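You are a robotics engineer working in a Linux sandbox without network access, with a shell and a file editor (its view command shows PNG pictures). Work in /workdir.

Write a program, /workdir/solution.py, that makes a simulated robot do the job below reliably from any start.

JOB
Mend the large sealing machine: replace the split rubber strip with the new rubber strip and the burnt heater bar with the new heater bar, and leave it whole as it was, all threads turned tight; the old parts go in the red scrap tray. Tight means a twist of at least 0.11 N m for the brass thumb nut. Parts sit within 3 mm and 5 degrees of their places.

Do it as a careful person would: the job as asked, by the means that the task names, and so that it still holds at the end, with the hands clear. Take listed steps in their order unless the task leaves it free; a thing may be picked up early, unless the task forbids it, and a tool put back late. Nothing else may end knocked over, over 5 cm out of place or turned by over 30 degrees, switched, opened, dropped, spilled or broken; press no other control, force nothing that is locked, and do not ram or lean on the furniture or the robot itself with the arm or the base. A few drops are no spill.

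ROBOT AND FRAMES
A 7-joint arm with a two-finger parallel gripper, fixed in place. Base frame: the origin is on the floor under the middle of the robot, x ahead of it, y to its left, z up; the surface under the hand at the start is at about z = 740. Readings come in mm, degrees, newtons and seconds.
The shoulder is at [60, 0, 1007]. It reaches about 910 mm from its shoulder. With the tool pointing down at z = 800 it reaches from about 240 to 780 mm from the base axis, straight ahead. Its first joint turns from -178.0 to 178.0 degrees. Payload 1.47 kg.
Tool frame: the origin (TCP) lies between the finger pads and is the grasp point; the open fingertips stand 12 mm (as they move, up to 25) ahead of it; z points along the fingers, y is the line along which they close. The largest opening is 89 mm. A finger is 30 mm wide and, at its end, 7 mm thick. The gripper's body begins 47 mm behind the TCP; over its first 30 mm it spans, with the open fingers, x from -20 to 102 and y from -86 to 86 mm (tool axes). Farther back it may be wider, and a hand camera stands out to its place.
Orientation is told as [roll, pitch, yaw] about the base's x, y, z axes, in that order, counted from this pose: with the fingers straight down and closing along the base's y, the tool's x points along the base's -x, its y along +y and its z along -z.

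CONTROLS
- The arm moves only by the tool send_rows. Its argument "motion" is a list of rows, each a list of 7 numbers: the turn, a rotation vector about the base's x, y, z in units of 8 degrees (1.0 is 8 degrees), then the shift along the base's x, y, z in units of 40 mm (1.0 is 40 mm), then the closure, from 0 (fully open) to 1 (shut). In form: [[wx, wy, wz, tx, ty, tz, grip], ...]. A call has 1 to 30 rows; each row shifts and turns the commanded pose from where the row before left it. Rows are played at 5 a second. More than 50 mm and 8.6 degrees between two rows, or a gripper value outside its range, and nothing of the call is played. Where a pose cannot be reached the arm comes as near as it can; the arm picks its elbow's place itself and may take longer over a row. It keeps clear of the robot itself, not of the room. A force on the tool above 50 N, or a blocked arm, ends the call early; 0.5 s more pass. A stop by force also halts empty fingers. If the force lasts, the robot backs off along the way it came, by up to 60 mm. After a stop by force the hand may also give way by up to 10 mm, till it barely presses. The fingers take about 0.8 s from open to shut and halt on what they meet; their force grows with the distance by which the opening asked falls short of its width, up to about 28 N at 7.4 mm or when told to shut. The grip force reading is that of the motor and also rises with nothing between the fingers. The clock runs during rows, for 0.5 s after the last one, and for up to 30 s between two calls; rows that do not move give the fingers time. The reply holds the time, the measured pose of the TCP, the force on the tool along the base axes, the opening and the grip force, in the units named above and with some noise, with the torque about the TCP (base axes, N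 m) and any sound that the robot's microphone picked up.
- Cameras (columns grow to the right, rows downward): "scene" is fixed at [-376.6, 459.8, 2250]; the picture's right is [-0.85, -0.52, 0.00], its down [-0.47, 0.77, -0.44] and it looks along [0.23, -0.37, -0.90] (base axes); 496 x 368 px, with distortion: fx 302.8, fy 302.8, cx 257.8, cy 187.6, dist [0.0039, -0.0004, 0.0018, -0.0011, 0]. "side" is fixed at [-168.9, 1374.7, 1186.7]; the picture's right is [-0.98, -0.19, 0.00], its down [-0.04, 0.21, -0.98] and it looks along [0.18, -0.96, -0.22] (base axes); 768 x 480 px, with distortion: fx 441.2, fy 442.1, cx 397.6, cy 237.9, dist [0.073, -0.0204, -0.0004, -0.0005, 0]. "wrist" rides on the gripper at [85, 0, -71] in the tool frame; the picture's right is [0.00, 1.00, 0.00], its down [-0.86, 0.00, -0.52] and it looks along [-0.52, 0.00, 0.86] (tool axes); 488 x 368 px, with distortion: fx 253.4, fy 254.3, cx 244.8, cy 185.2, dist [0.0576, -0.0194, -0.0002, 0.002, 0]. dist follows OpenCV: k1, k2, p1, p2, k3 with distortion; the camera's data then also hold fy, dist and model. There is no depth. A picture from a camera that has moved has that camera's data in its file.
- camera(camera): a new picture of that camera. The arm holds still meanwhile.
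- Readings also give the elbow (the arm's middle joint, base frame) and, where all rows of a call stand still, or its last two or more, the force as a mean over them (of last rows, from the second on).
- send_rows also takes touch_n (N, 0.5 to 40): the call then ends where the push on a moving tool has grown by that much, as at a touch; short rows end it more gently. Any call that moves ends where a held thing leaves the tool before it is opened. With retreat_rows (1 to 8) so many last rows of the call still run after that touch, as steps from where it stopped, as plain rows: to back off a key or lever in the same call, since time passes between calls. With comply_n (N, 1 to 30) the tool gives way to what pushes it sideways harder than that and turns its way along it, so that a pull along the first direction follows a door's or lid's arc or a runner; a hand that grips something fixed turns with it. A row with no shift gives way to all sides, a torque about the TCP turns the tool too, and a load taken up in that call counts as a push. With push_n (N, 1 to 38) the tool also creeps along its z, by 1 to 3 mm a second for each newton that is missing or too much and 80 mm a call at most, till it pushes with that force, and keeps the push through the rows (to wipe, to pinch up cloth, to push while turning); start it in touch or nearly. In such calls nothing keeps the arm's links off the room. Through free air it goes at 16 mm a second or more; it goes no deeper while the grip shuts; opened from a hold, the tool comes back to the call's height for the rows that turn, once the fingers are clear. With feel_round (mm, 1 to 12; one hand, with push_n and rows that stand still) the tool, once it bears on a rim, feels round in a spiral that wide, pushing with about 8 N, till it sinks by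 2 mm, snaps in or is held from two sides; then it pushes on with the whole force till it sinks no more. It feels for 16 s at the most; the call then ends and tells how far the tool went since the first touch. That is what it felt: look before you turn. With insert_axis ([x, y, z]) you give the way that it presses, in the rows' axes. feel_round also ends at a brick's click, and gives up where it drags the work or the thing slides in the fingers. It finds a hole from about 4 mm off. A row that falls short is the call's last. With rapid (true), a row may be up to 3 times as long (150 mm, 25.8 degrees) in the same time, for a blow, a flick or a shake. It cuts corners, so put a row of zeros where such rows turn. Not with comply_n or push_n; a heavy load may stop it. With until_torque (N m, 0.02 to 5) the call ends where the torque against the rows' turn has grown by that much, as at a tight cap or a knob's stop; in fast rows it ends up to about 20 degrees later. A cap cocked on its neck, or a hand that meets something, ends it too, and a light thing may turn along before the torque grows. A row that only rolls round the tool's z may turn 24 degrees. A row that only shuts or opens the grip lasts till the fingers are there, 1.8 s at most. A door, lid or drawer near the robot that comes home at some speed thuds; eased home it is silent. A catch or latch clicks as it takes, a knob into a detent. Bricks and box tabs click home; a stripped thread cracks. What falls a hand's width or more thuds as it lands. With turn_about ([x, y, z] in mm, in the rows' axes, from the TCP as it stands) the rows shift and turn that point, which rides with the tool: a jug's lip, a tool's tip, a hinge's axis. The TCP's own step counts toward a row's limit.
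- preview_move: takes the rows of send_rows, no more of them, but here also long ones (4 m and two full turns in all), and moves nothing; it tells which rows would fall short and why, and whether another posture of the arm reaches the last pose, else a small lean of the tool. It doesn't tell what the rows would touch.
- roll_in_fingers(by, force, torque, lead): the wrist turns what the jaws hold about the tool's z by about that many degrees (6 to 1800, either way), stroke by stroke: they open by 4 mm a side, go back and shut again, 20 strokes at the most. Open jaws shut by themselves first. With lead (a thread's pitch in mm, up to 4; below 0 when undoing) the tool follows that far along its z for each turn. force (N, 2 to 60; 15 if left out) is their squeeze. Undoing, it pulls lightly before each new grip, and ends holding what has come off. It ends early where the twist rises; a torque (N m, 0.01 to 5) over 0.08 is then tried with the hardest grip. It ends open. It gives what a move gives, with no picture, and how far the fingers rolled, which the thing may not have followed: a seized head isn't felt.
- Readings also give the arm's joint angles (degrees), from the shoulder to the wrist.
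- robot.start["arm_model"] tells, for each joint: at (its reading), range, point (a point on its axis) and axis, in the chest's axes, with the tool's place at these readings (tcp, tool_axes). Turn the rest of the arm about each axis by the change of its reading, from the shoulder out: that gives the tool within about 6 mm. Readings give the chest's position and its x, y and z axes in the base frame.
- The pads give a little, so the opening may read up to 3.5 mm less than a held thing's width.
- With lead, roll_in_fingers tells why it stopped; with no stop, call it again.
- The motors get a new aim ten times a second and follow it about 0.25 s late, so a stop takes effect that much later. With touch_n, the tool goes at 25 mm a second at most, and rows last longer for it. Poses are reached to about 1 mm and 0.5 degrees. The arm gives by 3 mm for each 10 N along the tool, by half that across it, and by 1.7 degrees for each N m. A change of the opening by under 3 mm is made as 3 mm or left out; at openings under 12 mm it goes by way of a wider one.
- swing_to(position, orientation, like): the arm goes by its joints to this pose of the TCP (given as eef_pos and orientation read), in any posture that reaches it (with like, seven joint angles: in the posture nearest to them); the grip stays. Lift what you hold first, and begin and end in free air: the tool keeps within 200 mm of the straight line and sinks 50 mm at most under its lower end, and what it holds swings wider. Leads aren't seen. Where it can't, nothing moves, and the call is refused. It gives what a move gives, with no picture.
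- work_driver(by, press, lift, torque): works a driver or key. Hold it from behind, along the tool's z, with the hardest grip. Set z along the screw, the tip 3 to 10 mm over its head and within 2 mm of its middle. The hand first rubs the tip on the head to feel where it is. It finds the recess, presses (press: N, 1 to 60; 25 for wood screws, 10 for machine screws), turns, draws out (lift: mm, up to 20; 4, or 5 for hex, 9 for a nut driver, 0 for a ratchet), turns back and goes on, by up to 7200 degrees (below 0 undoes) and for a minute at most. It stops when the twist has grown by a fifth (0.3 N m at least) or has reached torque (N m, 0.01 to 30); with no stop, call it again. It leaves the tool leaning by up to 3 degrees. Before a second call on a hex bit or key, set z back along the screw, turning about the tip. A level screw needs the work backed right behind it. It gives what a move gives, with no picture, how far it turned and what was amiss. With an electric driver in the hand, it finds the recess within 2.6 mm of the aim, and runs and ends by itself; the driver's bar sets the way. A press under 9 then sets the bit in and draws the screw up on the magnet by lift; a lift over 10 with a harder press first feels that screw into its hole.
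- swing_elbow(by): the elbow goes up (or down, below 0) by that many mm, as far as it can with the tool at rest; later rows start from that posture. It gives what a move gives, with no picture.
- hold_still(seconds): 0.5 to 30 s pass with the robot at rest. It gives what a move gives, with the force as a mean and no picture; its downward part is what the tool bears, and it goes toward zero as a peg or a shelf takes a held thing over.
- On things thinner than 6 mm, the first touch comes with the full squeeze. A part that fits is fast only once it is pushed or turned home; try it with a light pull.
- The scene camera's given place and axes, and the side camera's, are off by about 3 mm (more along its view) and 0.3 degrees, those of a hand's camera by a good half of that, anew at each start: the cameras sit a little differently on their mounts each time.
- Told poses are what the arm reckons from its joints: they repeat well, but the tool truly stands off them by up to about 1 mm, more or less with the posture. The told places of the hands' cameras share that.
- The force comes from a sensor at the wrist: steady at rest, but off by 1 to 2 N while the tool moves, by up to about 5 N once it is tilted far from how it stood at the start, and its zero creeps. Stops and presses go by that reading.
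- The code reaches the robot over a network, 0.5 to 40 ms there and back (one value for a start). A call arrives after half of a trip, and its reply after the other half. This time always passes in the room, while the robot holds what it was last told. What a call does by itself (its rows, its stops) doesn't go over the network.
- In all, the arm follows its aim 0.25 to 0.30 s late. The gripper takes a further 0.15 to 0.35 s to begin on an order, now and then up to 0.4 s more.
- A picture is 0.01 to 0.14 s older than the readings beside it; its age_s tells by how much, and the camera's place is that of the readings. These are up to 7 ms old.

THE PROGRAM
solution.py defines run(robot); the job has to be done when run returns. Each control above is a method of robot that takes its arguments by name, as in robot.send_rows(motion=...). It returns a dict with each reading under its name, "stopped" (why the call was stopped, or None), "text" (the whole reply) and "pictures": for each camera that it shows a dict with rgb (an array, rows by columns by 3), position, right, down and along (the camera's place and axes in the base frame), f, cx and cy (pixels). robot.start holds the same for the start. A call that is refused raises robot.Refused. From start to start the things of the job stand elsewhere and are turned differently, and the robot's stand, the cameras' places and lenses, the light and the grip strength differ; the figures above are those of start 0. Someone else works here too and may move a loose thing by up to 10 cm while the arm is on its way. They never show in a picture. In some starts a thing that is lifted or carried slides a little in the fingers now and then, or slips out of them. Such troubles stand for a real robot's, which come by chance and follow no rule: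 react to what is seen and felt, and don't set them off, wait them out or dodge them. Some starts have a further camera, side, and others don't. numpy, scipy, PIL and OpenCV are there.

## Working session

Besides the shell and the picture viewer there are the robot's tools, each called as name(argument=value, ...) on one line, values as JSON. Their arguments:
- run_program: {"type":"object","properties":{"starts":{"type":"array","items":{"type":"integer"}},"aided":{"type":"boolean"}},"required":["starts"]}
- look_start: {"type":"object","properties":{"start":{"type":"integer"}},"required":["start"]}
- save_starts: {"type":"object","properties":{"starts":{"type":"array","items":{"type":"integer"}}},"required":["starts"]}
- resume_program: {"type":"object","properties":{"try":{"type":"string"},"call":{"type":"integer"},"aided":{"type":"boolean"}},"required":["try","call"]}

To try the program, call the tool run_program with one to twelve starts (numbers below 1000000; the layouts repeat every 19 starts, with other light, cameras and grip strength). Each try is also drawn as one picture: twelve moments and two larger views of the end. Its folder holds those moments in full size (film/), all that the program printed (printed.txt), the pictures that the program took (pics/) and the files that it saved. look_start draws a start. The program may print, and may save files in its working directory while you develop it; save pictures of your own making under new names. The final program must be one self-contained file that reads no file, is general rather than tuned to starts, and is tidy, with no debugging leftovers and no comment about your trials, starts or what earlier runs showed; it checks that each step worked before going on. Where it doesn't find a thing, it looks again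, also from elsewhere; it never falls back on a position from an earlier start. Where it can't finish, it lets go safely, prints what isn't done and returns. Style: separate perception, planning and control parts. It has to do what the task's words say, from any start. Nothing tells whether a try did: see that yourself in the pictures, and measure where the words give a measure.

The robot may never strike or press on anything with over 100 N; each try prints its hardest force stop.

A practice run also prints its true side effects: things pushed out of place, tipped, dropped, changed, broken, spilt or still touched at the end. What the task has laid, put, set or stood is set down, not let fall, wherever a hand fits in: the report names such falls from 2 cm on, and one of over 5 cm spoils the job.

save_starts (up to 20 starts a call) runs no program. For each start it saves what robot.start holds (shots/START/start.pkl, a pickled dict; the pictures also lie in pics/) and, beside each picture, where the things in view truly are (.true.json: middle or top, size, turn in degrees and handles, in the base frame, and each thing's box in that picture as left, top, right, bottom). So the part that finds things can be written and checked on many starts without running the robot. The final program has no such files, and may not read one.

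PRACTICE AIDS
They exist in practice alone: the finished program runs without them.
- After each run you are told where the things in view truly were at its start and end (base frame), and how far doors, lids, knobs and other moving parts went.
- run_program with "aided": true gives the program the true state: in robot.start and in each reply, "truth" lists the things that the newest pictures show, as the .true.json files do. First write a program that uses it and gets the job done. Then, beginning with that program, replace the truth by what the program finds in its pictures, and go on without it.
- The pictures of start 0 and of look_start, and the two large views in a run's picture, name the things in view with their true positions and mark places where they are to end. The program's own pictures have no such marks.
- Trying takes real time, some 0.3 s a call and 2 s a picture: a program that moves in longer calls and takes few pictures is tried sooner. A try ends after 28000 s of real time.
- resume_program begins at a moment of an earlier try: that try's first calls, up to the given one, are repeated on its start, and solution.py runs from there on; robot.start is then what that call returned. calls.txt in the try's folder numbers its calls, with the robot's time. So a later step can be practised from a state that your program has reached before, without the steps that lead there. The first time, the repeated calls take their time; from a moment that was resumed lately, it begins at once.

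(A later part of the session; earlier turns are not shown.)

```bash
cd /workdir; cat > dev/tr.py <<'E'
import json,pickle,numpy as np
for i in range(19):
    T={}
    for c in ['scene','wrist','side']:
        for t in json.load(open(f'shots/{i}/pics/000_{c}.true.json'))['things']:
            k=(t['name'],tuple(t.get('centre',t.get('top',[0]))))
            T[k]=t
    d=pickle.load(open(f'shots/{i}/start.pkl','rb'))
    print('---',i,d['eef_pos'],d['joint angles'],d['chest position'][2], d['pictures']['wrist']['f'])
    s=''
    for k,t in sorted(T.items()):
        n=t['name']
        if n in('scrap','foam ring','split rubber strip'):continue
        if 'size' not in t: print(t); continue
        s+=f" {n.split()[0]}-{n.split()[-1]}({k[1][0]:.0f},{k[1][1]:.0f},{k[1][2]:.0f}|{t['yaw']:.0f})"
    print(s)
E
python3 dev/tr.py
```

```text
--- 0 [372.2, 7.5, 1093.5] [70.3, -50.9, -40.7, 122.9, -30.8, 98.7, -143.2] 1006.9 253.4
 brass-nut(440,388,773|-89) brass-nut(443,144,773|-89) burnt-bar(441,266,767|-89) large-sealer(469,267,758|-89) new-bar(657,240,746|-92) new-strip(721,182,747|-84) red-tray(605,-4,751|-88)
--- 1 [474.5, 56.6, 1055.6] [89.2, -35.5, -62.1, 113.1, -30.9, 86.0, -145.3] 1007.1 253.4
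{'name': 'large sealer lid', 'centre': [614.0, 243.0, 752.0], 'moves': 'turns', 'axis': [0.16, 0.99, 0.0], 'pivot': [563.0, 251.0, 774.0], 'now': 180.0, 'shut_open': [0.0, 180.0], 'box': [118, 264, 224, 299]}
 brass-nut(464,144,773|-99) brass-nut(504,385,773|-99) burnt-bar(484,264,767|-99) large-sealer(512,260,758|-99) new-bar(708,288,746|-94) new-strip(758,258,747|-90) red-tray(606,-38,751|-95)
--- 2 [364.5, 143.1, 1014.0] [63.5, -33.1, -30.9, 134.7, -16.9, 75.1, -138.7] 1006.9 253.4
{'name': 'large sealer lid', 'centre': [436.0, 222.0, 752.0], 'moves': 'turns', 'axis': [0.07, 1.0, 0.0], 'pivot': [385.0, 225.0, 774.0], 'now': 180.0, 'shut_open': [0.0, 180.0], 'box': [151, 250, 251, 312]}
{'name': 'white card box lid flap', 'centre': [413.0, 419.0, 741.0], 'handles': [[413.0, 412.0, 741.0]], 'moves': 'turns', 'axis': [-1.0, 0.0, 0.0], 'pivot': [413.0, 434.0, 741.0], 'now': 0.0, 'shut_open': [90.0, 0.0], 'box': [135, 314, 192, 328]}
{'name': 'white card box right lid wing', 'centre': [322.0, 498.0, 741.0], 'handles': [[314.0, 490.0, 741.0]], 'moves': 'turns', 'axis': [0.0, 1.0, 0.0], 'pivot': [336.0, 500.0, 741.0], 'now': 0.0, 'shut_open': [90.0, 0.0], 'box': [152, 330, 197, 362]}
 brass-nut(296,109,773|-94) brass-nut(314,353,773|-94) burnt-bar(305,231,767|-94) large-sealer(333,229,758|-94) leaflet-leaflet(749,158,873|-87) new-bar(593,154,746|-89) new-strip(534,214,745|-84) red-tray(443,-98,751|-80)
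--- 3 [224.0, 411.4, 1021.4] [66.4, -6.8, 1.9, 115.4, 0.2, 71.3, -111.9] 1007.0 253.4
{'name': 'white card box right lid wing', 'centre': [472.0, 598.0, 741.0], 'handles': [[464.0, 590.0, 741.0]], 'moves': 'turns', 'axis': [0.0, 1.0, 0.0], 'pivot': [486.0, 600.0, 741.0], 'now': 0.0, 'shut_open': [90.0, 0.0], 'box': [123, 331, 171, 362]}
 brass-nut(441,209,773|-96) brass-nut(468,452,773|-96) burnt-bar(454,330,767|-96) large-sealer(482,327,758|-96) new-bar(574,105,746|175) new-strip(764,300,745|-107)
--- 4 [415.4, 175.8, 1024.3] [72.7, -21.4, -39.9, 123.4, -14.2, 73.8, -141.2] 1007.1 253.4
{'name': 'large sealer lid', 'centre': [536.0, 282.0, 752.0], 'moves': 'turns', 'axis': [0.05, 1.0, 0.0], 'pivot': [485.0, 284.0, 774.0], 'now': 180.0, 'shut_open': [0.0, 180.0], 'box': [94, 256, 201, 302]}
{'name': 'white card box lid flap', 'centre': [513.0, 469.0, 741.0], 'handles': [[513.0, 462.0, 741.0]], 'moves': 'turns', 'axis': [-1.0, 0.0, 0.0], 'pivot': [513.0, 484.0, 741.0], 'now': 0.0, 'shut_open': [90.0, 0.0], 'box': [76, 298, 111, 314]}
 brass-nut(399,166,773|-93) brass-nut(410,410,773|-93) burnt-bar(405,288,767|-93) large-sealer(433,287,758|-93) new-bar(650,238,746|-84) new-strip(696,205,747|-88) red-tray(536,-91,751|-80)
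--- 5 [378.8, 17.8, 1060.3] [77.7, -56.1, -45.3, 127.1, -36.4, 97.5, -137.1] 1007.1 253.4
{'name': 'large sealer lid', 'centre': [553.0, 290.0, 752.0], 'moves': 'turns', 'axis': [0.19, 0.98, 0.0], 'pivot': [503.0, 299.0, 774.0], 'now': 180.0, 'shut_open': [0.0, 180.0], 'box': [113, 265, 225, 310]}
 brass-nut(401,195,773|-101) brass-nut(448,435,773|-101) burnt-bar(424,315,767|-101) large-sealer(452,309,758|-101) new-bar(648,287,746|-93) new-strip(694,305,747|-89) red-tray(547,-11,751|-95)
--- 6 [459.9, -50.7, 1060.8] [-93.6, -45.8, 59.7, 113.9, 38.2, 92.8, 138.5] 1006.9 253.4
{'name': 'large sealer lid', 'centre': [525.0, 239.0, 752.0], 'moves': 'turns', 'axis': [0.14, 0.99, 0.0], 'pivot': [474.0, 246.0, 774.0], 'now': 180.0, 'shut_open': [0.0, 180.0], 'box': [191, 269, 286, 322]}
 brass-nut(378,137,773|-98) brass-nut(412,379,773|-98) burnt-bar(395,258,767|-98) large-sealer(423,254,758|-98) new-bar(606,170,746|-89) new-strip(666,177,747|-94) red-tray(514,-85,751|-100)
--- 7 [211.5, 329.0, 1008.3] [66.0, -22.3, -0.6, 132.1, -0.3, 70.1, -114.2] 1006.8 253.4
 brass-nut(438,148,773|-96) brass-nut(461,391,773|-96) burnt-bar(450,269,767|-96) large-sealer(478,267,758|-96) new-bar(689,298,746|-102) new-strip(750,258,747|-91)
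--- 8 [437.4, 44.5, 1062.3] [83.0, -42.3, -53.7, 118.4, -33.1, 89.9, -142.0] 1007.1 253.4
 brass-nut(434,245,774|-90) brass-nut(434,489,776|-90) burnt-bar(434,368,769|-90) large-sealer(462,368,759|-90) new-bar(515,88,746|8) new-strip(699,285,747|-92) red-tray(548,-24,751|-90)
--- 9 [375.1, -112.4, 1080.0] [-92.5, -50.1, 45.4, 122.2, 33.4, 96.4, 125.0] 1007.1 253.4
 brass-nut(498,40,773|-93) brass-nut(510,284,773|-93) burnt-bar(504,162,767|-93) large-sealer(532,161,758|-93) new-bar(714,176,746|-90) new-strip(766,184,747|-96) red-tray(586,-140,751|-79)
--- 10 [420.1, 311.5, 1081.8] [40.6, -0.4, 0.3, 98.6, 0.0, 81.9, -139.1] 1007.1 253.4
{'name': 'large sealer lid', 'centre': [534.0, 233.0, 752.0], 'moves': 'turns', 'axis': [0.07, 1.0, 0.0], 'pivot': [483.0, 237.0, 774.0], 'now': 180.0, 'shut_open': [0.0, 180.0], 'box': [155, 262, 241, 325]}
{'name': 'white card box left lid wing', 'centre': [554.0, 548.0, 741.0], 'handles': [[562.0, 540.0, 741.0]], 'moves': 'turns', 'axis': [0.0, -1.0, 0.0], 'pivot': [540.0, 550.0, 741.0], 'now': 0.0, 'shut_open': [90.0, 0.0], 'box': [131, 347, 163, 379]}
{'name': 'white card box lid', 'centre': [463.0, 550.0, 741.0], 'moves': 'turns', 'axis': [-1.0, 0.0, 0.0], 'pivot': [463.0, 617.0, 741.0], 'now': 0.0, 'shut_open': [90.0, 0.0], 'box': [140, 344, 241, 379]}
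{'name': 'white card box lid flap', 'centre': [463.0, 469.0, 741.0], 'handles': [[463.0, 462.0, 741.0]], 'moves': 'turns', 'axis': [-1.0, 0.0, 0.0], 'pivot': [463.0, 484.0, 741.0], 'now': 0.0, 'shut_open': [90.0, 0.0], 'box': [168, 337, 239, 344]}
{'name': 'white card box right lid wing', 'centre': [372.0, 548.0, 741.0], 'handles': [[364.0, 540.0, 741.0]], 'moves': 'turns', 'axis': [0.0, 1.0, 0.0], 'pivot': [386.0, 550.0, 741.0], 'now': 0.0, 'shut_open': [90.0, 0.0], 'box': [226, 346, 254, 377]}
 brass-nut(394,122,773|-94) brass-nut(412,365,773|-94) burnt-bar(403,243,767|-94) large-sealer(431,241,758|-94) new-bar(608,210,746|-93) new-strip(648,215,747|-90)
--- 11 [353.0, 113.4, 1055.6] [66.5, -40.2, -32.2, 130.8, -20.2, 85.1, -137.4] 1006.8 253.4
{'name': 'large sealer lid', 'centre': [535.0, 350.0, 753.0], 'moves': 'turns', 'axis': [0.08, 1.0, 0.0], 'pivot': [484.0, 354.0, 775.0], 'now': 180.0, 'shut_open': [0.0, 180.0], 'box': [97, 255, 200, 314]}
 brass-nut(394,239,774|-95) brass-nut(414,483,775|-95) burnt-bar(404,361,768|-95) large-sealer(432,359,759|-95) new-bar(515,132,746|173) new-strip(665,286,747|-113) red-tray(564,6,751|-103)
--- 12 [496.1, 11.7, 1035.1] [88.8, -36.0, -68.3, 112.6, -33.3, 83.6, -150.7] 1007.0 253.4
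{'name': 'large sealer lid', 'centre': [500.0, 281.0, 752.0], 'moves': 'turns', 'axis': [0.07, 1.0, 0.0], 'pivot': [449.0, 284.0, 774.0], 'now': 180.0, 'shut_open': [0.0, 180.0], 'box': [97, 250, 202, 288]}
 brass-nut(361,168,773|-94) brass-nut(377,411,773|-94) burnt-bar(369,290,767|-94) large-sealer(397,288,758|-94) leaflet-leaflet(853,178,873|-82) new-bar(603,245,746|-95) new-strip(649,279,747|-87) red-tray(500,-32,751|-91)
--- 13 [458.4, -65.9, 991.9] [-97.8, -52.7, 65.0, 123.1, 46.2, 87.2, 131.7] 1007.0 253.4
{'name': 'large sealer lid', 'centre': [500.0, 256.0, 752.0], 'moves': 'turns', 'axis': [-0.04, 1.0, 0.0], 'pivot': [448.0, 254.0, 774.0], 'now': 180.0, 'shut_open': [0.0, 180.0], 'box': [189, 246, 268, 314]}
 brass-nut(364,373,773|-88) brass-nut(373,129,773|-88) burnt-bar(368,251,767|-88) large-sealer(396,252,758|-88) new-bar(604,238,746|-90) new-strip(654,297,747|-91) red-tray(484,-22,751|-98)
--- 14 [398.7, 235.1, 1046.3] [46.3, -13.2, -10.3, 117.6, -2.5, 75.5, -143.1] 1007.0 253.4
{'name': 'large sealer lid', 'centre': [391.0, 399.0, 752.0], 'moves': 'turns', 'axis': [-0.6, 0.8, 0.0], 'pivot': [350.0, 369.0, 774.0], 'now': 180.0, 'shut_open': [0.0, 180.0], 'box': [206, 245, 292, 326]}
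 brass-nut(213,418,773|-53) brass-nut(359,223,773|-53) burnt-bar(286,321,767|-53) large-sealer(309,337,758|-53) new-bar(445,481,746|-46) new-strip(452,553,745|145) red-tray(607,182,751|-35)
--- 15 [344.4, 157.2, 1040.2] [58.6, -33.4, -22.8, 132.6, -12.7, 78.8, -138.3] 1007.0 253.4
{'name': 'large sealer lid', 'centre': [582.0, 320.0, 752.0], 'moves': 'turns', 'axis': [0.07, 1.0, 0.0], 'pivot': [531.0, 324.0, 774.0], 'now': 180.0, 'shut_open': [0.0, 180.0], 'box': [121, 252, 227, 313]}
 brass-nut(442,208,773|-94) brass-nut(460,452,773|-94) burnt-bar(451,330,767|-94) large-sealer(479,328,758|-94) new-bar(653,265,746|-90) new-strip(748,264,745|95) red-tray(603,-13,751|-111)
--- 16 [460.4, -48.5, 1060.2] [-93.0, -45.6, 59.7, 114.1, 38.1, 92.5, 139.1] 1007.0 253.4
 brass-nut(447,241,774|-90) brass-nut(448,485,776|-90) burnt-bar(448,364,769|-90) large-sealer(476,363,759|-90) new-bar(691,334,746|-104) new-strip(495,130,745|23) red-tray(569,-24,751|-81)
--- 17 [384.2, -75.9, 1087.6] [-88.8, -51.7, 45.4, 120.7, 34.5, 99.1, 129.6] 1007.0 253.4
 brass-nut(439,84,773|-93) brass-nut(452,328,773|-93) burnt-bar(446,206,767|-93) large-sealer(474,204,758|-93) new-bar(672,250,746|-80) new-strip(736,209,747|-95) red-tray(592,-59,751|-95)
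--- 18 [356.2, 259.2, 1089.6] [43.5, -16.3, -1.9, 113.7, -0.5, 82.7, -138.4] 1007.0 253.4
{'name': 'large sealer lid', 'centre': [318.0, 490.0, 752.0], 'moves': 'turns', 'axis': [-0.6, 0.8, 0.0], 'pivot': [277.0, 459.0, 774.0], 'now': 180.0, 'shut_open': [0.0, 180.0], 'box': [160, 266, 263, 325]}
 brass-nut(140,508,773|-53) brass-nut(287,313,773|-53) burnt-bar(214,410,767|-53) large-sealer(236,427,758|-53) new-bar(416,508,746|-45) new-strip(422,589,745|-45) red-tray(566,238,751|-48)
```

look_start(start=2)

```text
clock: 0.0
eef_pos: [364.5, 143.1, 1014.0]
orientation: [0.0, 0.0, 0.0]
wrist_force: [0.0, 0.1, -0.1]
ft_torque: [-0.02, 0.0, 0.0]
width: 88.8
grip_force: 0.0
joint angles: [63.5, -33.1, -30.9, 134.7, -16.9, 75.1, -138.7]
elbow: [30.0, -121.0, 1277.2]
chest position: [0.3, -0.1, 1006.9]
chest axes: [[1.0, -0.0004, 0.0], [0.0004, 1.0, 0.0], [0.0, 0.0, 1.0]]
pictures: runs/002_start2/pics/000_scene.png, runs/002_start2/pics/000_wrist.png, runs/002_start2/pics/000_side.png
```

```bash
cd /workdir; cat > dev/lib0.py <<'E'
import numpy as np, pickle
from scipy.spatial.transform import Rotation as Rot
R0=np.diag([-1.,1,-1])
def rmat(o): return Rot.from_euler('xyz',o,degrees=True).as_matrix()@R0
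class A:
    def __init__(s,robot):
        s.r=robot; s.last=robot.start; s.g=1-robot.start['width']/88.8 if robot.start['width']<88 else 0; s.n=0
    @property
    def p(s): return np.array(s.last['eef_pos'],float)
    @property
    def R(s): return rmat(s.last['orientation'])
    def show(s,tag=''):
        l=s.last
        print(tag,'t',l['clock'],'p',l['eef_pos'],'o',l['orientation'],'F',l['wrist_force'],'T',l['ft_torque'],'w',l['width'],'gf',l['grip_force'],'q',l['joint angles'],'stop',l['stopped'],{k:v for k,v in l.items() if k not in('clock','eef_pos','orientation','wrist_force','ft_torque','width','grip_force','joint angles','stopped','text','pictures','elbow','chest position','chest axes','truth','arm_model')})
    def rows(s,rows,tag='',**k):
        s.last=s.r.send_rows(motion=[[float(x) for x in r] for r in rows],**k); s.show(tag); return s.last
    def go(s,p,o=None,step=40,g=None,tag='go',settle=1,**k):
        if g is not None: s.g=g
        R=s.R if o is None else rmat(o)
        d=np.array(p,float)-s.p
        w=Rot.from_matrix(R@s.R.T).as_rotvec(degrees=True)
        n=max(1,int(np.ceil(max(np.linalg.norm(d)/step,np.linalg.norm(w)/8))))
        rows=[list(w/8/n)+list(d/40/n)+[s.g]]*n+[[0]*6+[s.g]]*settle
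        for i in range(0,len(rows),30): 
            s.rows(rows[i:i+30],tag,**k)
            if s.last['stopped']: break
        return s.last
    def grip(s,w,tag='grip'):
        s.g=float(np.clip(1-w/88.8,0,1)); return s.rows([[0]*6+[s.g]]*3,tag)
    def pic(s,name,cam='wrist'):
        r=s.r.camera(camera=cam)
        pickle.dump(r,open(f'{name}.pkl','wb'))
        return r
E
cat > solution.py <<'E'
import sys; sys.path.insert(0,'/workdir/dev')
import numpy as np, os
from lib0 import *
def run(robot):
    print(os.getcwd(), dir(robot))
    a=A(robot)
    # start 2: sealer (333,229), leaflet (749,158,873)
    a.go([520,158,1050],[0,-25,0]); print(a.last['text']); print(a.last.keys(), a.last['pictures'].keys()); a.pic('l1')
    a.go([600,100,1030],[0,-25,0]); a.pic('l2')
    a.go([600,230,1030],[0,-25,0]); a.pic('l3')
    a.go([580,100,950],[0,-25,0]); a.pic('l4')
    a.go([580,230,950],[0,-25,0]); a.pic('l5')
    a.go([400,230,950],[0,0,0]); 
    a.go([400,230,900],[0,31,0]); a.pic('m0')
    a.go([330,120,830],[0,0,-4]); a.pic('m1')
    a.go([296,109,805],[0,0,-4]); a.pic('m2')
    a.go([296,109,830],[0,0,86]); a.pic('m3')
    a.go([296,109,805],[0,0,86]); a.pic('m4')
    a.go([460,130,820],[0,0,86]); a.pic('m5')
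    a.go([465,220,800],[0,0,86]); a.pic('m6')
    a.go([465,150,810],[0,0,-4]); a.pic('m7')
    a.go([593,50,790],[0,0,-4]); a.pic('m8')
    a.go([593,30,780],[0,0,86]); a.pic('m9')
    a.go([534,110,790],[0,0,86]); a.pic('m10')
    a.go([534,110,900],[0,0,86])
E
```

```text
(no output)
```

run_program(starts=[2], aided=true)

```text
start 2: the program ran to its end; ended at 28 s after 34 calls; force stops 0; side effects: none; picture: runs/003_start2/film.png
truly, at the start (base frame, mm): large vacuum sealer middle [333.0, 229.0, 758.0], turned -94.0 degrees; new heater bar middle [593.0, 154.0, 746.0], turned -89.0 degrees; brass thumb nut middle [314.0, 353.0, 773.0], turned -94.0 degrees; brass thumb nut middle [296.0, 109.0, 773.0], turned -94.0 degrees; foam ring middle [347.0, 228.0, 768.0], turned -94.0 degrees; foam ring middle [423.0, 223.0, 768.0], turned -94.0 degrees; new rubber strip middle [534.0, 214.0, 745.0], turned -84.0 degrees; split rubber strip middle [464.0, 220.0, 767.0], turned -94.0 degrees; burnt heater bar middle [305.0, 231.0, 767.0], turned -94.0 degrees; scrap top [443.0, -98.0, 744.0], turned -80.0 degrees; large sealer lid middle [436.0, 222.0, 752.0], turned to 180.0 degrees (shut 0.0, open 180.0); red scrap tray middle [443.0, -98.0, 751.0], turned -80.0 degrees; white card box lid flap middle [413.0, 419.0, 741.0], turned to 0.0 degrees (shut 90.0, open 0.0); leaflet middle [749.0, 158.0, 873.0], turned -87.0 degrees; white card box right lid wing middle [322.0, 498.0, 741.0], turned to 0.0 degrees (shut 90.0, open 0.0)
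truly, at the end (base frame, mm): large vacuum sealer middle [333.0, 229.0, 758.0], turned -94.0 degrees; new heater bar middle [593.0, 154.0, 746.0], turned -89.0 degrees; brass thumb nut middle [314.0, 353.0, 773.0], turned -94.0 degrees; brass thumb nut middle [296.0, 109.0, 773.0], turned -94.0 degrees; foam ring middle [347.0, 228.0, 768.0], turned -94.0 degrees; foam ring middle [423.0, 223.0, 768.0], turned -94.0 degrees; new rubber strip middle [534.0, 214.0, 745.0], turned -84.0 degrees; split rubber strip middle [464.0, 220.0, 767.0], turned -94.0 degrees; burnt heater bar middle [305.0, 231.0, 767.0], turned -94.0 degrees; scrap top [443.0, -98.0, 744.0], turned -80.0 degrees; leaflet middle [749.0, 158.0, 873.0], turned -87.0 degrees; red scrap tray middle [443.0, -98.0, 751.0], turned -80.0 degrees; large sealer lid middle [436.0, 222.0, 752.0], turned to 180.0 degrees (shut 0.0, open 180.0); white card box lid flap middle [413.0, 419.0, 741.0], turned to 0.0 degrees (shut 90.0, open 0.0)
truly, parts that move: large sealer lid turns from 0 (shut) to 180 (open) degrees: 180 at the start, 180 to 180 on the way, 180 at the end; white card box lid flap turns from 90 (shut) to 0 (open) degrees: 0 at the start, 0 to 0 on the way, 0 at the end; white card box right lid wing turns from 90 (shut) to 0 (open) degrees: 0 at the start, 0 to 0 on the way, 0 at the end; white card box left lid wing turns from 90 (shut) to 0 (open) degrees: 0 at the start, 0 to 0 on the way, 0 at the end; white card box lid turns from 90 (shut) to 0 (open) degrees: 0 at the start, 0 to 0 on the way, 0 at the end
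ar as the arm can': 'row 1 (row 1: joint 2, 7 at its end (1 is at the shoulder); short by 23.0 mm and 6.0 degrees)', "joints allow a turn about the tool's z of": [360.0, 0.0]}
go t 18.9 p [300.1, 111.8, 827.8] o [0.0, 0.8, 79.8] F [0.1, 0.0, 0.2] T [0.0, 0.01, 0.0] w 88.8 gf 0.1 q [107.7, -115.7, -72.0, 159.2, -82.9, 121.1, -175.1] stop None {'out of reach, approached as far as the arm can': 'row 1 (row 1: joint 2, 7 at its end (1 is at the shoulder); short by 28.0 mm and 1.0 degrees)', "joints allow a turn about the tool's z of": [360.0, 0.0]}
go t 19.7 p [323.8, 130.1, 824.9] o [-0.1, 0.9, 80.6] F [0.0, 0.0, -0.1] T [0.01, 0.0, 0.01] w 88.8 gf 0.2 q [114.2, -115.6, -72.5, 154.1, -86.3, 121.4, -175.4] stop None {'out of reach, approached as far as the arm can': 'row 1 (row 1: joint 2, 7 at its end (1 is at the shoulder); short by 10.0 mm and 1.0 degrees)', "joints allow a turn about the tool's z of": [350.0, 0.0]}
go t 22.7 p [464.4, 149.7, 809.4] o [0.0, -0.1, -4.0] F [0.1, 0.1, -0.1] T [-0.01, 0.02, 0.0] w 88.8 gf 0.0 q [122.9, -95.2, -80.3, 129.2, -88.0, 100.8, -104.1] stop None {"joints allow a turn about the tool's z of": [280.0, -70.0]}
go t 24.4 p [592.7, 50.7, 789.6] o [0.0, 0.2, -4.0] F [0.0, 0.1, 0.1] T [-0.01, 0.0, 0.0] w 88.8 gf 0.1 q [123.6, -95.1, -82.3, 106.4, -92.5, 98.9, -126.5] stop None {"joints allow a turn about the tool's z of": [300.0, -40.0]}
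go t 26.4 p [592.9, 39.4, 784.7] o [0.1, 0.2, 44.0] F [0.1, -0.1, 0.0] T [0.02, 0.02, 0.0] w 88.8 gf 0.1 q [122.1, -94.4, -83.5, 106.7, -92.3, 97.6, -175.6] stop None {'out of reach, approached as far as the arm can': 'row 7 (row 7: joint 7 at its end (1 is at the shoulder); short by 1.0 mm and 5.0 degrees)', "joints allow a turn about the tool's z of": [350.0, 0.0]}
go t 27.2 p [592.9, 39.5, 784.8] o [0.1, 0.2, 43.9] F [0.0, -0.1, 0.3] T [0.02, 0.01, 0.0] w 88.8 gf 0.1 q [122.1, -94.4, -83.5, 106.7, -92.3, 97.6, -175.5] stop None {'out of reach, approached as far as the arm can': 'row 1 (row 1: joint 7 at its end (1 is at the shoulder); short by 15.0 mm and 7.0 degrees)', "joints allow a turn about the tool's z of": [350.0, 0.0]}
go t 27.9 p [592.9, 39.5, 784.8] o [0.1, 0.2, 43.9] F [0.0, 0.0, 0.3] T [0.01, 0.0, 0.0] w 88.8 gf 0.1 q [122.1, -94.4, -83.5, 106.7, -92.3, 97.6, -175.5] stop None {'out of reach, approached as far as the arm can': 'row 1 (row 1: joint 7 at its end (1 is at the shoulder); short by 25.0 mm and 7.0 degrees)', "joints allow a turn about the tool's z of": [350.0, 0.0]}
```

```bash
cd /workdir; ls runs/003_start2 runs/003_start2/*/ | head -80; cut -c1-420 runs/003_start2/printed.txt | head -50; cat runs/003_start2/calls.txt | cut -c1-200 | head
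```

```text
runs/003_start2:
calls.txt
film
film.png
l1.pkl
l2.pkl
l3.pkl
l4.pkl
l5.pkl
m0.pkl
m1.pkl
m10.pkl
m2.pkl
m3.pkl
m4.pkl
m5.pkl
m6.pkl
m7.pkl
m8.pkl
m9.pkl
pics
printed.txt
solution.py

runs/003_start2/film/:
00_0s.png
01_5s.png
02_5s.png
03_10s.png
04_10s.png
05_17s.png
06_17s.png
07_23s.png
08_23s.png
09_28s.png
10_28s.png
11_28s.png

runs/003_start2/pics/:
000_scene.json
000_scene.png
000_side.json
000_side.png
000_wrist.json
000_wrist.png
002_wrist.json
002_wrist.png
004_wrist.json
004_wrist.png
007_wrist.json
007_wrist.png
009_wrist.json
009_wrist.png
011_wrist.json
011_wrist.png
015_wrist.json
015_wrist.png
017_wrist.json
017_wrist.png
019_wrist.json
019_wrist.png
022_wrist.json
022_wrist.png
024_wrist.json
024_wrist.png
026_wrist.json
026_wrist.png
028_wrist.json
028_wrist.png
031_wrist.json
031_wrist.png
033_wrist.json
033_wrist.png
035_wrist.json
035_wrist.png
037_wrist.json
037_wrist.png
/workdir/runs/003_start2 ['Refused', '__class__', '__delattr__', '__dict__', '__dir__', '__doc__', '__eq__', '__firstlineno__', '__format__', '__ge__', '__getattr__', '__getattribute__', '__getstate__', '__gt__', '__hash__', '__init__', '__init_subclass__', '__le__', '__lt__', '__module__', '__ne__', '__new__', '__reduce__', '__reduce_ex__', '__repr__', '__setattr__', '__sizeof__', '__static_attributes__', '__str__',
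go t 1.8 p [520.5, 158.0, 1050.3] o [-0.2, -25.0, 0.1] F [1.6, 0.0, -0.3] T [-0.01, 0.21, -0.04] w 88.8 gf 0.2 q [60.9, -18.7, -34.5, 126.4, -28.5, 49.2, -139.3] stop None {"joints allow a turn about the tool's z of": [330.0, -60.0]}
clock: 1.8
eef_pos: [520.5, 158.0, 1050.3]
orientation: [-0.2, -25.0, 0.1]
wrist_force: [1.6, 0.0, -0.3]
ft_torque: [-0.01, 0.21, -0.04]
width: 88.8
grip_force: 0.2
joint angles: [60.9, -18.7, -34.5, 126.4, -28.5, 49.2, -139.3]
elbow: [60.0, -60.9, 1298.1]
joints allow a turn about the tool's z of: [330.0, -60.0]
chest position: [0.3, -0.1, 1006.9]
chest axes: [[1.0, 0.0, 0.0], [0.0, 1.0, 0.0], [0.0, 0.0, 1.0]]
dict_keys(['stopped', 'text', 'clock', 'eef_pos', 'orientation', 'wrist_force', 'ft_torque', 'width', 'grip_force', 'joint angles', 'elbow', "joints allow a turn about the tool's z of", 'chest position', 'chest axes', 'truth', 'pictures']) dict_keys([])
go t 3.3 p [599.8, 99.4, 1030.0] o [-0.2, -25.1, 0.1] F [1.7, 0.1, -0.6] T [-0.02, 0.21, -0.04] w 88.8 gf 0.0 q [61.2, -4.9, -48.1, 118.9, -14.0, 40.6, -158.9] stop None {"joints allow a turn about the tool's z of": [330.0, -40.0]}
go t 5.0 p [599.8, 230.5, 1029.1] o [0.3, -25.0, -0.1] F [1.4, -0.2, -0.6] T [0.01, 0.18, -0.02] w 88.8 gf 0.1 q [64.7, 6.4, -40.2, 109.2, -8.9, 43.4, -149.1] stop None {"joints allow a turn about the tool's z of": [360.0, -20.0]}
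go t 6.6 p [580.1, 100.2, 950.0] o [0.4, -25.0, -0.2] F [1.6, -0.1, -0.5] T [0.02, 0.21, -0.03] w 88.8 gf 0.1 q [56.6, -2.1, -44.8, 130.8, -13.4, 26.6, -157.7] stop None {"joints allow a turn about the tool's z of": [330.0, -50.0]}
go t 8.3 p [579.6, 230.6, 950.3] o [-0.3, -25.0, 0.1] F [1.3, -0.1, -0.6] T [0.02, 0.16, -0.03] w 88.8 gf 0.0 q [69.1, 8.8, -43.8, 120.5, -10.1, 31.2, -145.5] stop None {"joints allow a turn about the tool's z of": [360.0, -30.0]}
go t 10.1 p [400.5, 229.6, 949.6] o [0.0, -0.1, 0.1] F [0.4, -0.2, 0.0] T [0.04, 0.06, 0.01] w 88.8 gf 0.1 q [75.5, -13.2, -39.2, 130.7, -9.7, 59.9, -138.2] stop None {"joints allow a turn about the tool's z of": [320.0, -80.0]}
go t 11.6 p [400.5, 229.9, 900.3] o [-0.2, 31.2, -0.3] F [-1.5, -0.8, 0.1] T [0.1, -0.24, -0.03] w 88.8 gf 0.1 q [65.9, 20.7, -44.5, 107.9, 24.2, 88.6, -167.8] stop None {"joints allow a turn about the tool's z of": [360.0, -10.0]}
go t 13.2 p [330.1, 119.9, 830.3] o [0.0, -0.1, -4.0] F [0.2, 0.0, -0.1] T [0.0, 0.03, 0.0] w 88.8 gf 0.0 q [61.5, -25.5, -41.5, 161.4, -25.7, 41.1, -133.1] stop None {"joints allow a turn about the tool's z of": [350.0, -70.0]}
go t 14.4 p [295.5, 108.7, 805.1] o [0.0, -0.1, -4.0] F [0.2, 0.1, -0.1] T [0.0, 0.03, 0.0] w 88.8 gf 0.1 q [57.3, -28.3, -39.9, 169.2, -30.3, 37.2, -130.1] stop None {"joints allow a turn about the tool's z of": [350.0, -70.0]}
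go t 17.4 p [295.1, 110.5, 828.5] o [0.2, 0.2, 80.0] F [0.0, -0.1, -0.1] T [0.01, 0.0, 0.01] w 88.8 gf 0.0 q [106.2, -115.8, -72.0, 160.2, -82.1, 120.4, -175.5] stop None {'out of reach, approached as far as the arm can': 'row 12 (row 12: joint 2, 7 at its end (1 is at the shoulder); short by 2.0 mm and 6.0 degrees)', "joints allow a turn about the tool's z of": [360.0, 0.0]}
go t 18.2 p [295.3, 110.1, 827.6] o [0.1, 0.4, 79.8] F [0.0, 0.1, 0.1] T [-0.02, -0.01, 0.0] w 88.8 gf 0.1 q [106.1, -115.6, -72.2, 160.3, -82.3, 120.4, -175.4] stop None {'out of reach, approached as far as the arm can': 'row 1 (row 1: joint 2, 7 at its end (1 is at the shoulder); short by 23.0 mm and 6.0 degrees)', "joints allow a turn about the tool's z of": [360.0, 0.0]}
go t 18.9 p [300.1, 111.8, 827.8] o [0.0, 0.8, 79.8] F [0.1, 0.0, 0.2] T [0.0, 0.01, 0.0] w 88.8 gf 0.1 q [107.7, -115.7, -72.0, 159.2, -82.9, 121.1, -175.1] stop None {'out of reach, approached as far as the arm can': 'row 1 (row 1: joint 2, 7 at its end (1 is at the shoulder); short by 28.0 mm and 1.0 degrees)', "joints allow a turn about the tool's z of": [360.0, 0.0]}
go t 19.7 p [323.8, 130.1, 824.9] o [-0.1, 0.9, 80.6] F [0.0, 0.0, -0.1] T [0.01, 0.0, 0.01] w 88.8 gf 0.2 q [114.2, -115.6, -72.5, 154.1, -86.3, 121.4, -175.4] stop None {'out of reach, approached as far as the arm can': 'row 1 (row 1: joint 2, 7 at its end (1 is at the shoulder); short by 10.0 mm and 1.0 degrees)', "joints allow a turn about the tool's z of": [350.0, 0.0]}
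go t 22.7 p [464.4, 149.7, 809.4] o [0.0, -0.1, -4.0] F [0.1, 0.1, -0.1] T [-0.01, 0.02, 0.0] w 88.8 gf 0.0 q [122.9, -95.2, -80.3, 129.2, -88.0, 100.8, -104.1] stop None {"joints allow a turn about the tool's z of": [280.0, -70.0]}
go t 24.4 p [592.7, 50.7, 789.6] o [0.0, 0.2, -4.0] F [0.0, 0.1, 0.1] T [-0.01, 0.0, 0.0] w 88.8 gf 0.1 q [123.6, -95.1, -82.3, 106.4, -92.5, 98.9, -126.5] stop None {"joints allow a turn about the tool's z of": [300.0, -40.0]}
go t 26.4 p [592.9, 39.4, 784.7] o [0.1, 0.2, 44.0] F [0.1, -0.1, 0.0] T [0.02, 0.02, 0.0] w 88.8 gf 0.1 q [122.1, -94.4, -83.5, 106.7, -92.3, 97.6, -175.6] stop None {'out of reach, approached as far as the arm can': 'row 7 (row 7: joint 7 at its end (1 is at the shoulder); short by 1.0 mm and 5.0 degrees)', "joints allow a turn about the tool's z of": [350.0, 0.0]}
go t 27.2 p [592.9, 39.5, 784.8] o [0.1, 0.2, 43.9] F [0.0, -0.1, 0.3] T [0.02, 0.01, 0.0] w 88.8 gf 0.1 q [122.1, -94.4, -83.5, 106.7, -92.3, 97.6, -175.5] stop None {'out of reach, approached as far as the arm can': 'row 1 (row 1: joint 7 at its end (1 is at the shoulder); short by 15.0 mm and 7.0 degrees)', "joints allow a turn about the tool's z of": [350.0, 0.0]}
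go t 27.9 p [592.9, 39.5, 784.8] o [0.1, 0.2, 43.9] F [0.0, 0.0, 0.3] T [0.01, 0.0, 0.0] w 88.8 gf 0.1 q [122.1, -94.4, -83.5, 106.7, -92.3, 97.6, -175.5] stop None {'out of reach, approached as far as the arm can': 'row 1 (row 1: joint 7 at its end (1 is at the shoulder); short by 25.0 mm and 7.0 degrees)', "joints allow a turn about the tool's z of": [350.0, 0.0]}
1 1.8 s send_rows
2 1.8 s camera
3 3.3 s send_rows
4 3.3 s camera
5 5.0 s send_rows
6 5.0 s camera
7 6.6 s send_rows
8 6.6 s camera
9 8.3 s send_rows
10 8.3 s camera
```

View /workdir/runs/003_start2/film.png

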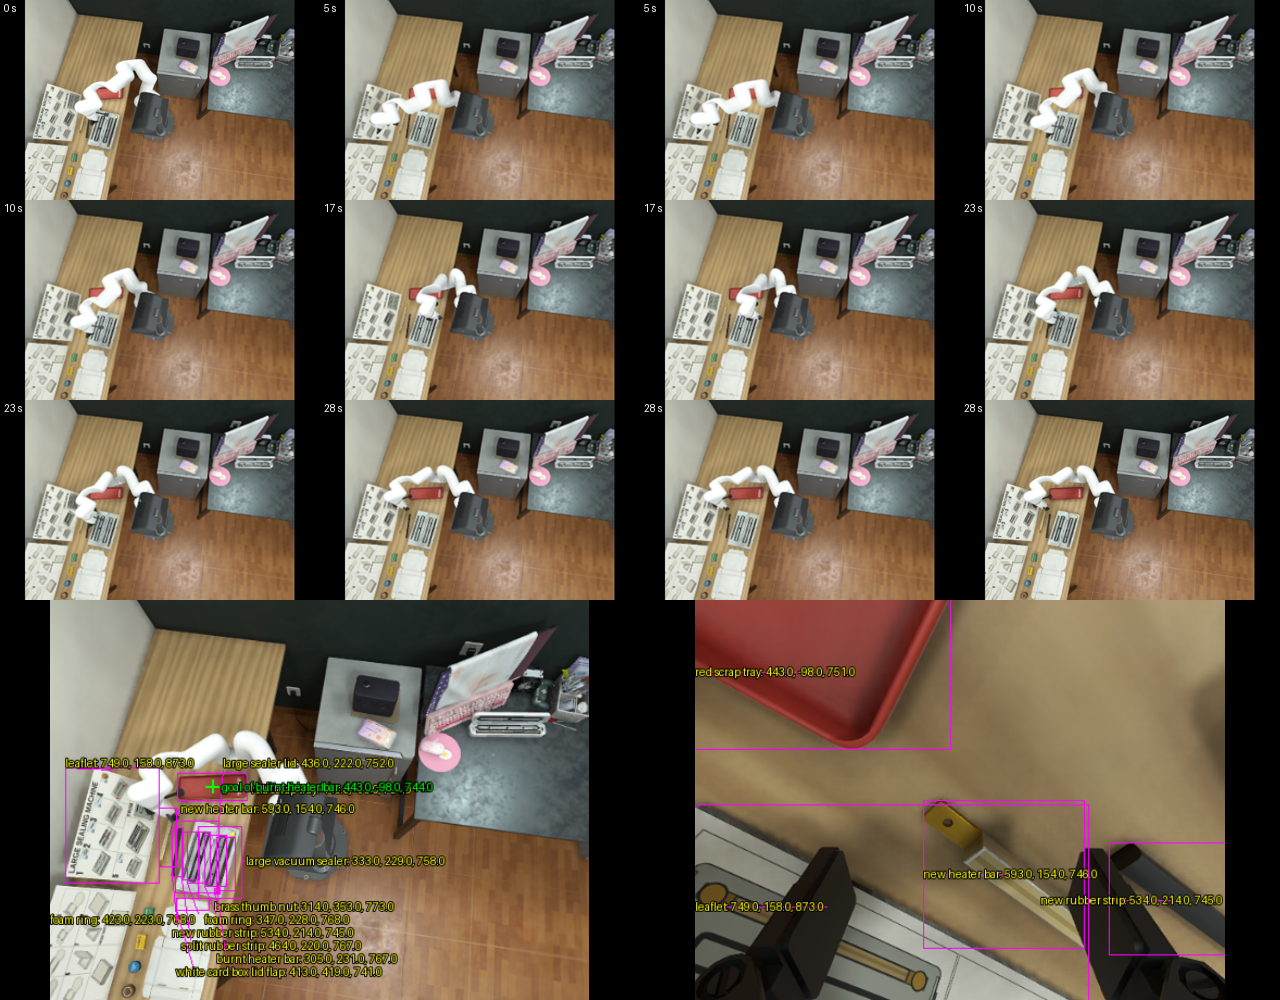

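```bash
cd /workdir; cat > dev/tile.py <<'E'
import sys,cv2,numpy as np
# usage: tile.py out cols scale rot files...
out,cols,sc,rot=sys.argv[1],int(sys.argv[2]),float(sys.argv[3]),int(sys.argv[4])
ims=[]
for f in sys.argv[5:]:
    im=cv2.imread(f)
    if rot: im=cv2.rotate(im,cv2.ROTATE_180)
    im=cv2.resize(im,None,fx=sc,fy=sc,interpolation=cv2.INTER_CUBIC)
    if ims: im=cv2.resize(im,ims[0].shape[1::-1])
    cv2.putText(im,f.split('/')[-1][:-4],(5,15),0,0.5,(0,255,0),1)
    ims.append(im)
while len(ims)%cols: ims.append(np.zeros_like(ims[0]))
cv2.imwrite(out,np.vstack([np.hstack(ims[i:i+cols]) for i in range(0,len(ims),cols)]))
E
P=runs/003_start2/pics; python3 dev/tile.py dev/a.png 2 2 1 $P/004_wrist.png $P/007_wrist.png $P/009_wrist.png $P/011_wrist.png; python3 dev/tile.py dev/b.png 2 2 0 $P/015_wrist.png $P/017_wrist.png $P/019_wrist.png $P/022_wrist.png $P/031_wrist.png $P/033_wrist.png
```

```text
(no output)
```

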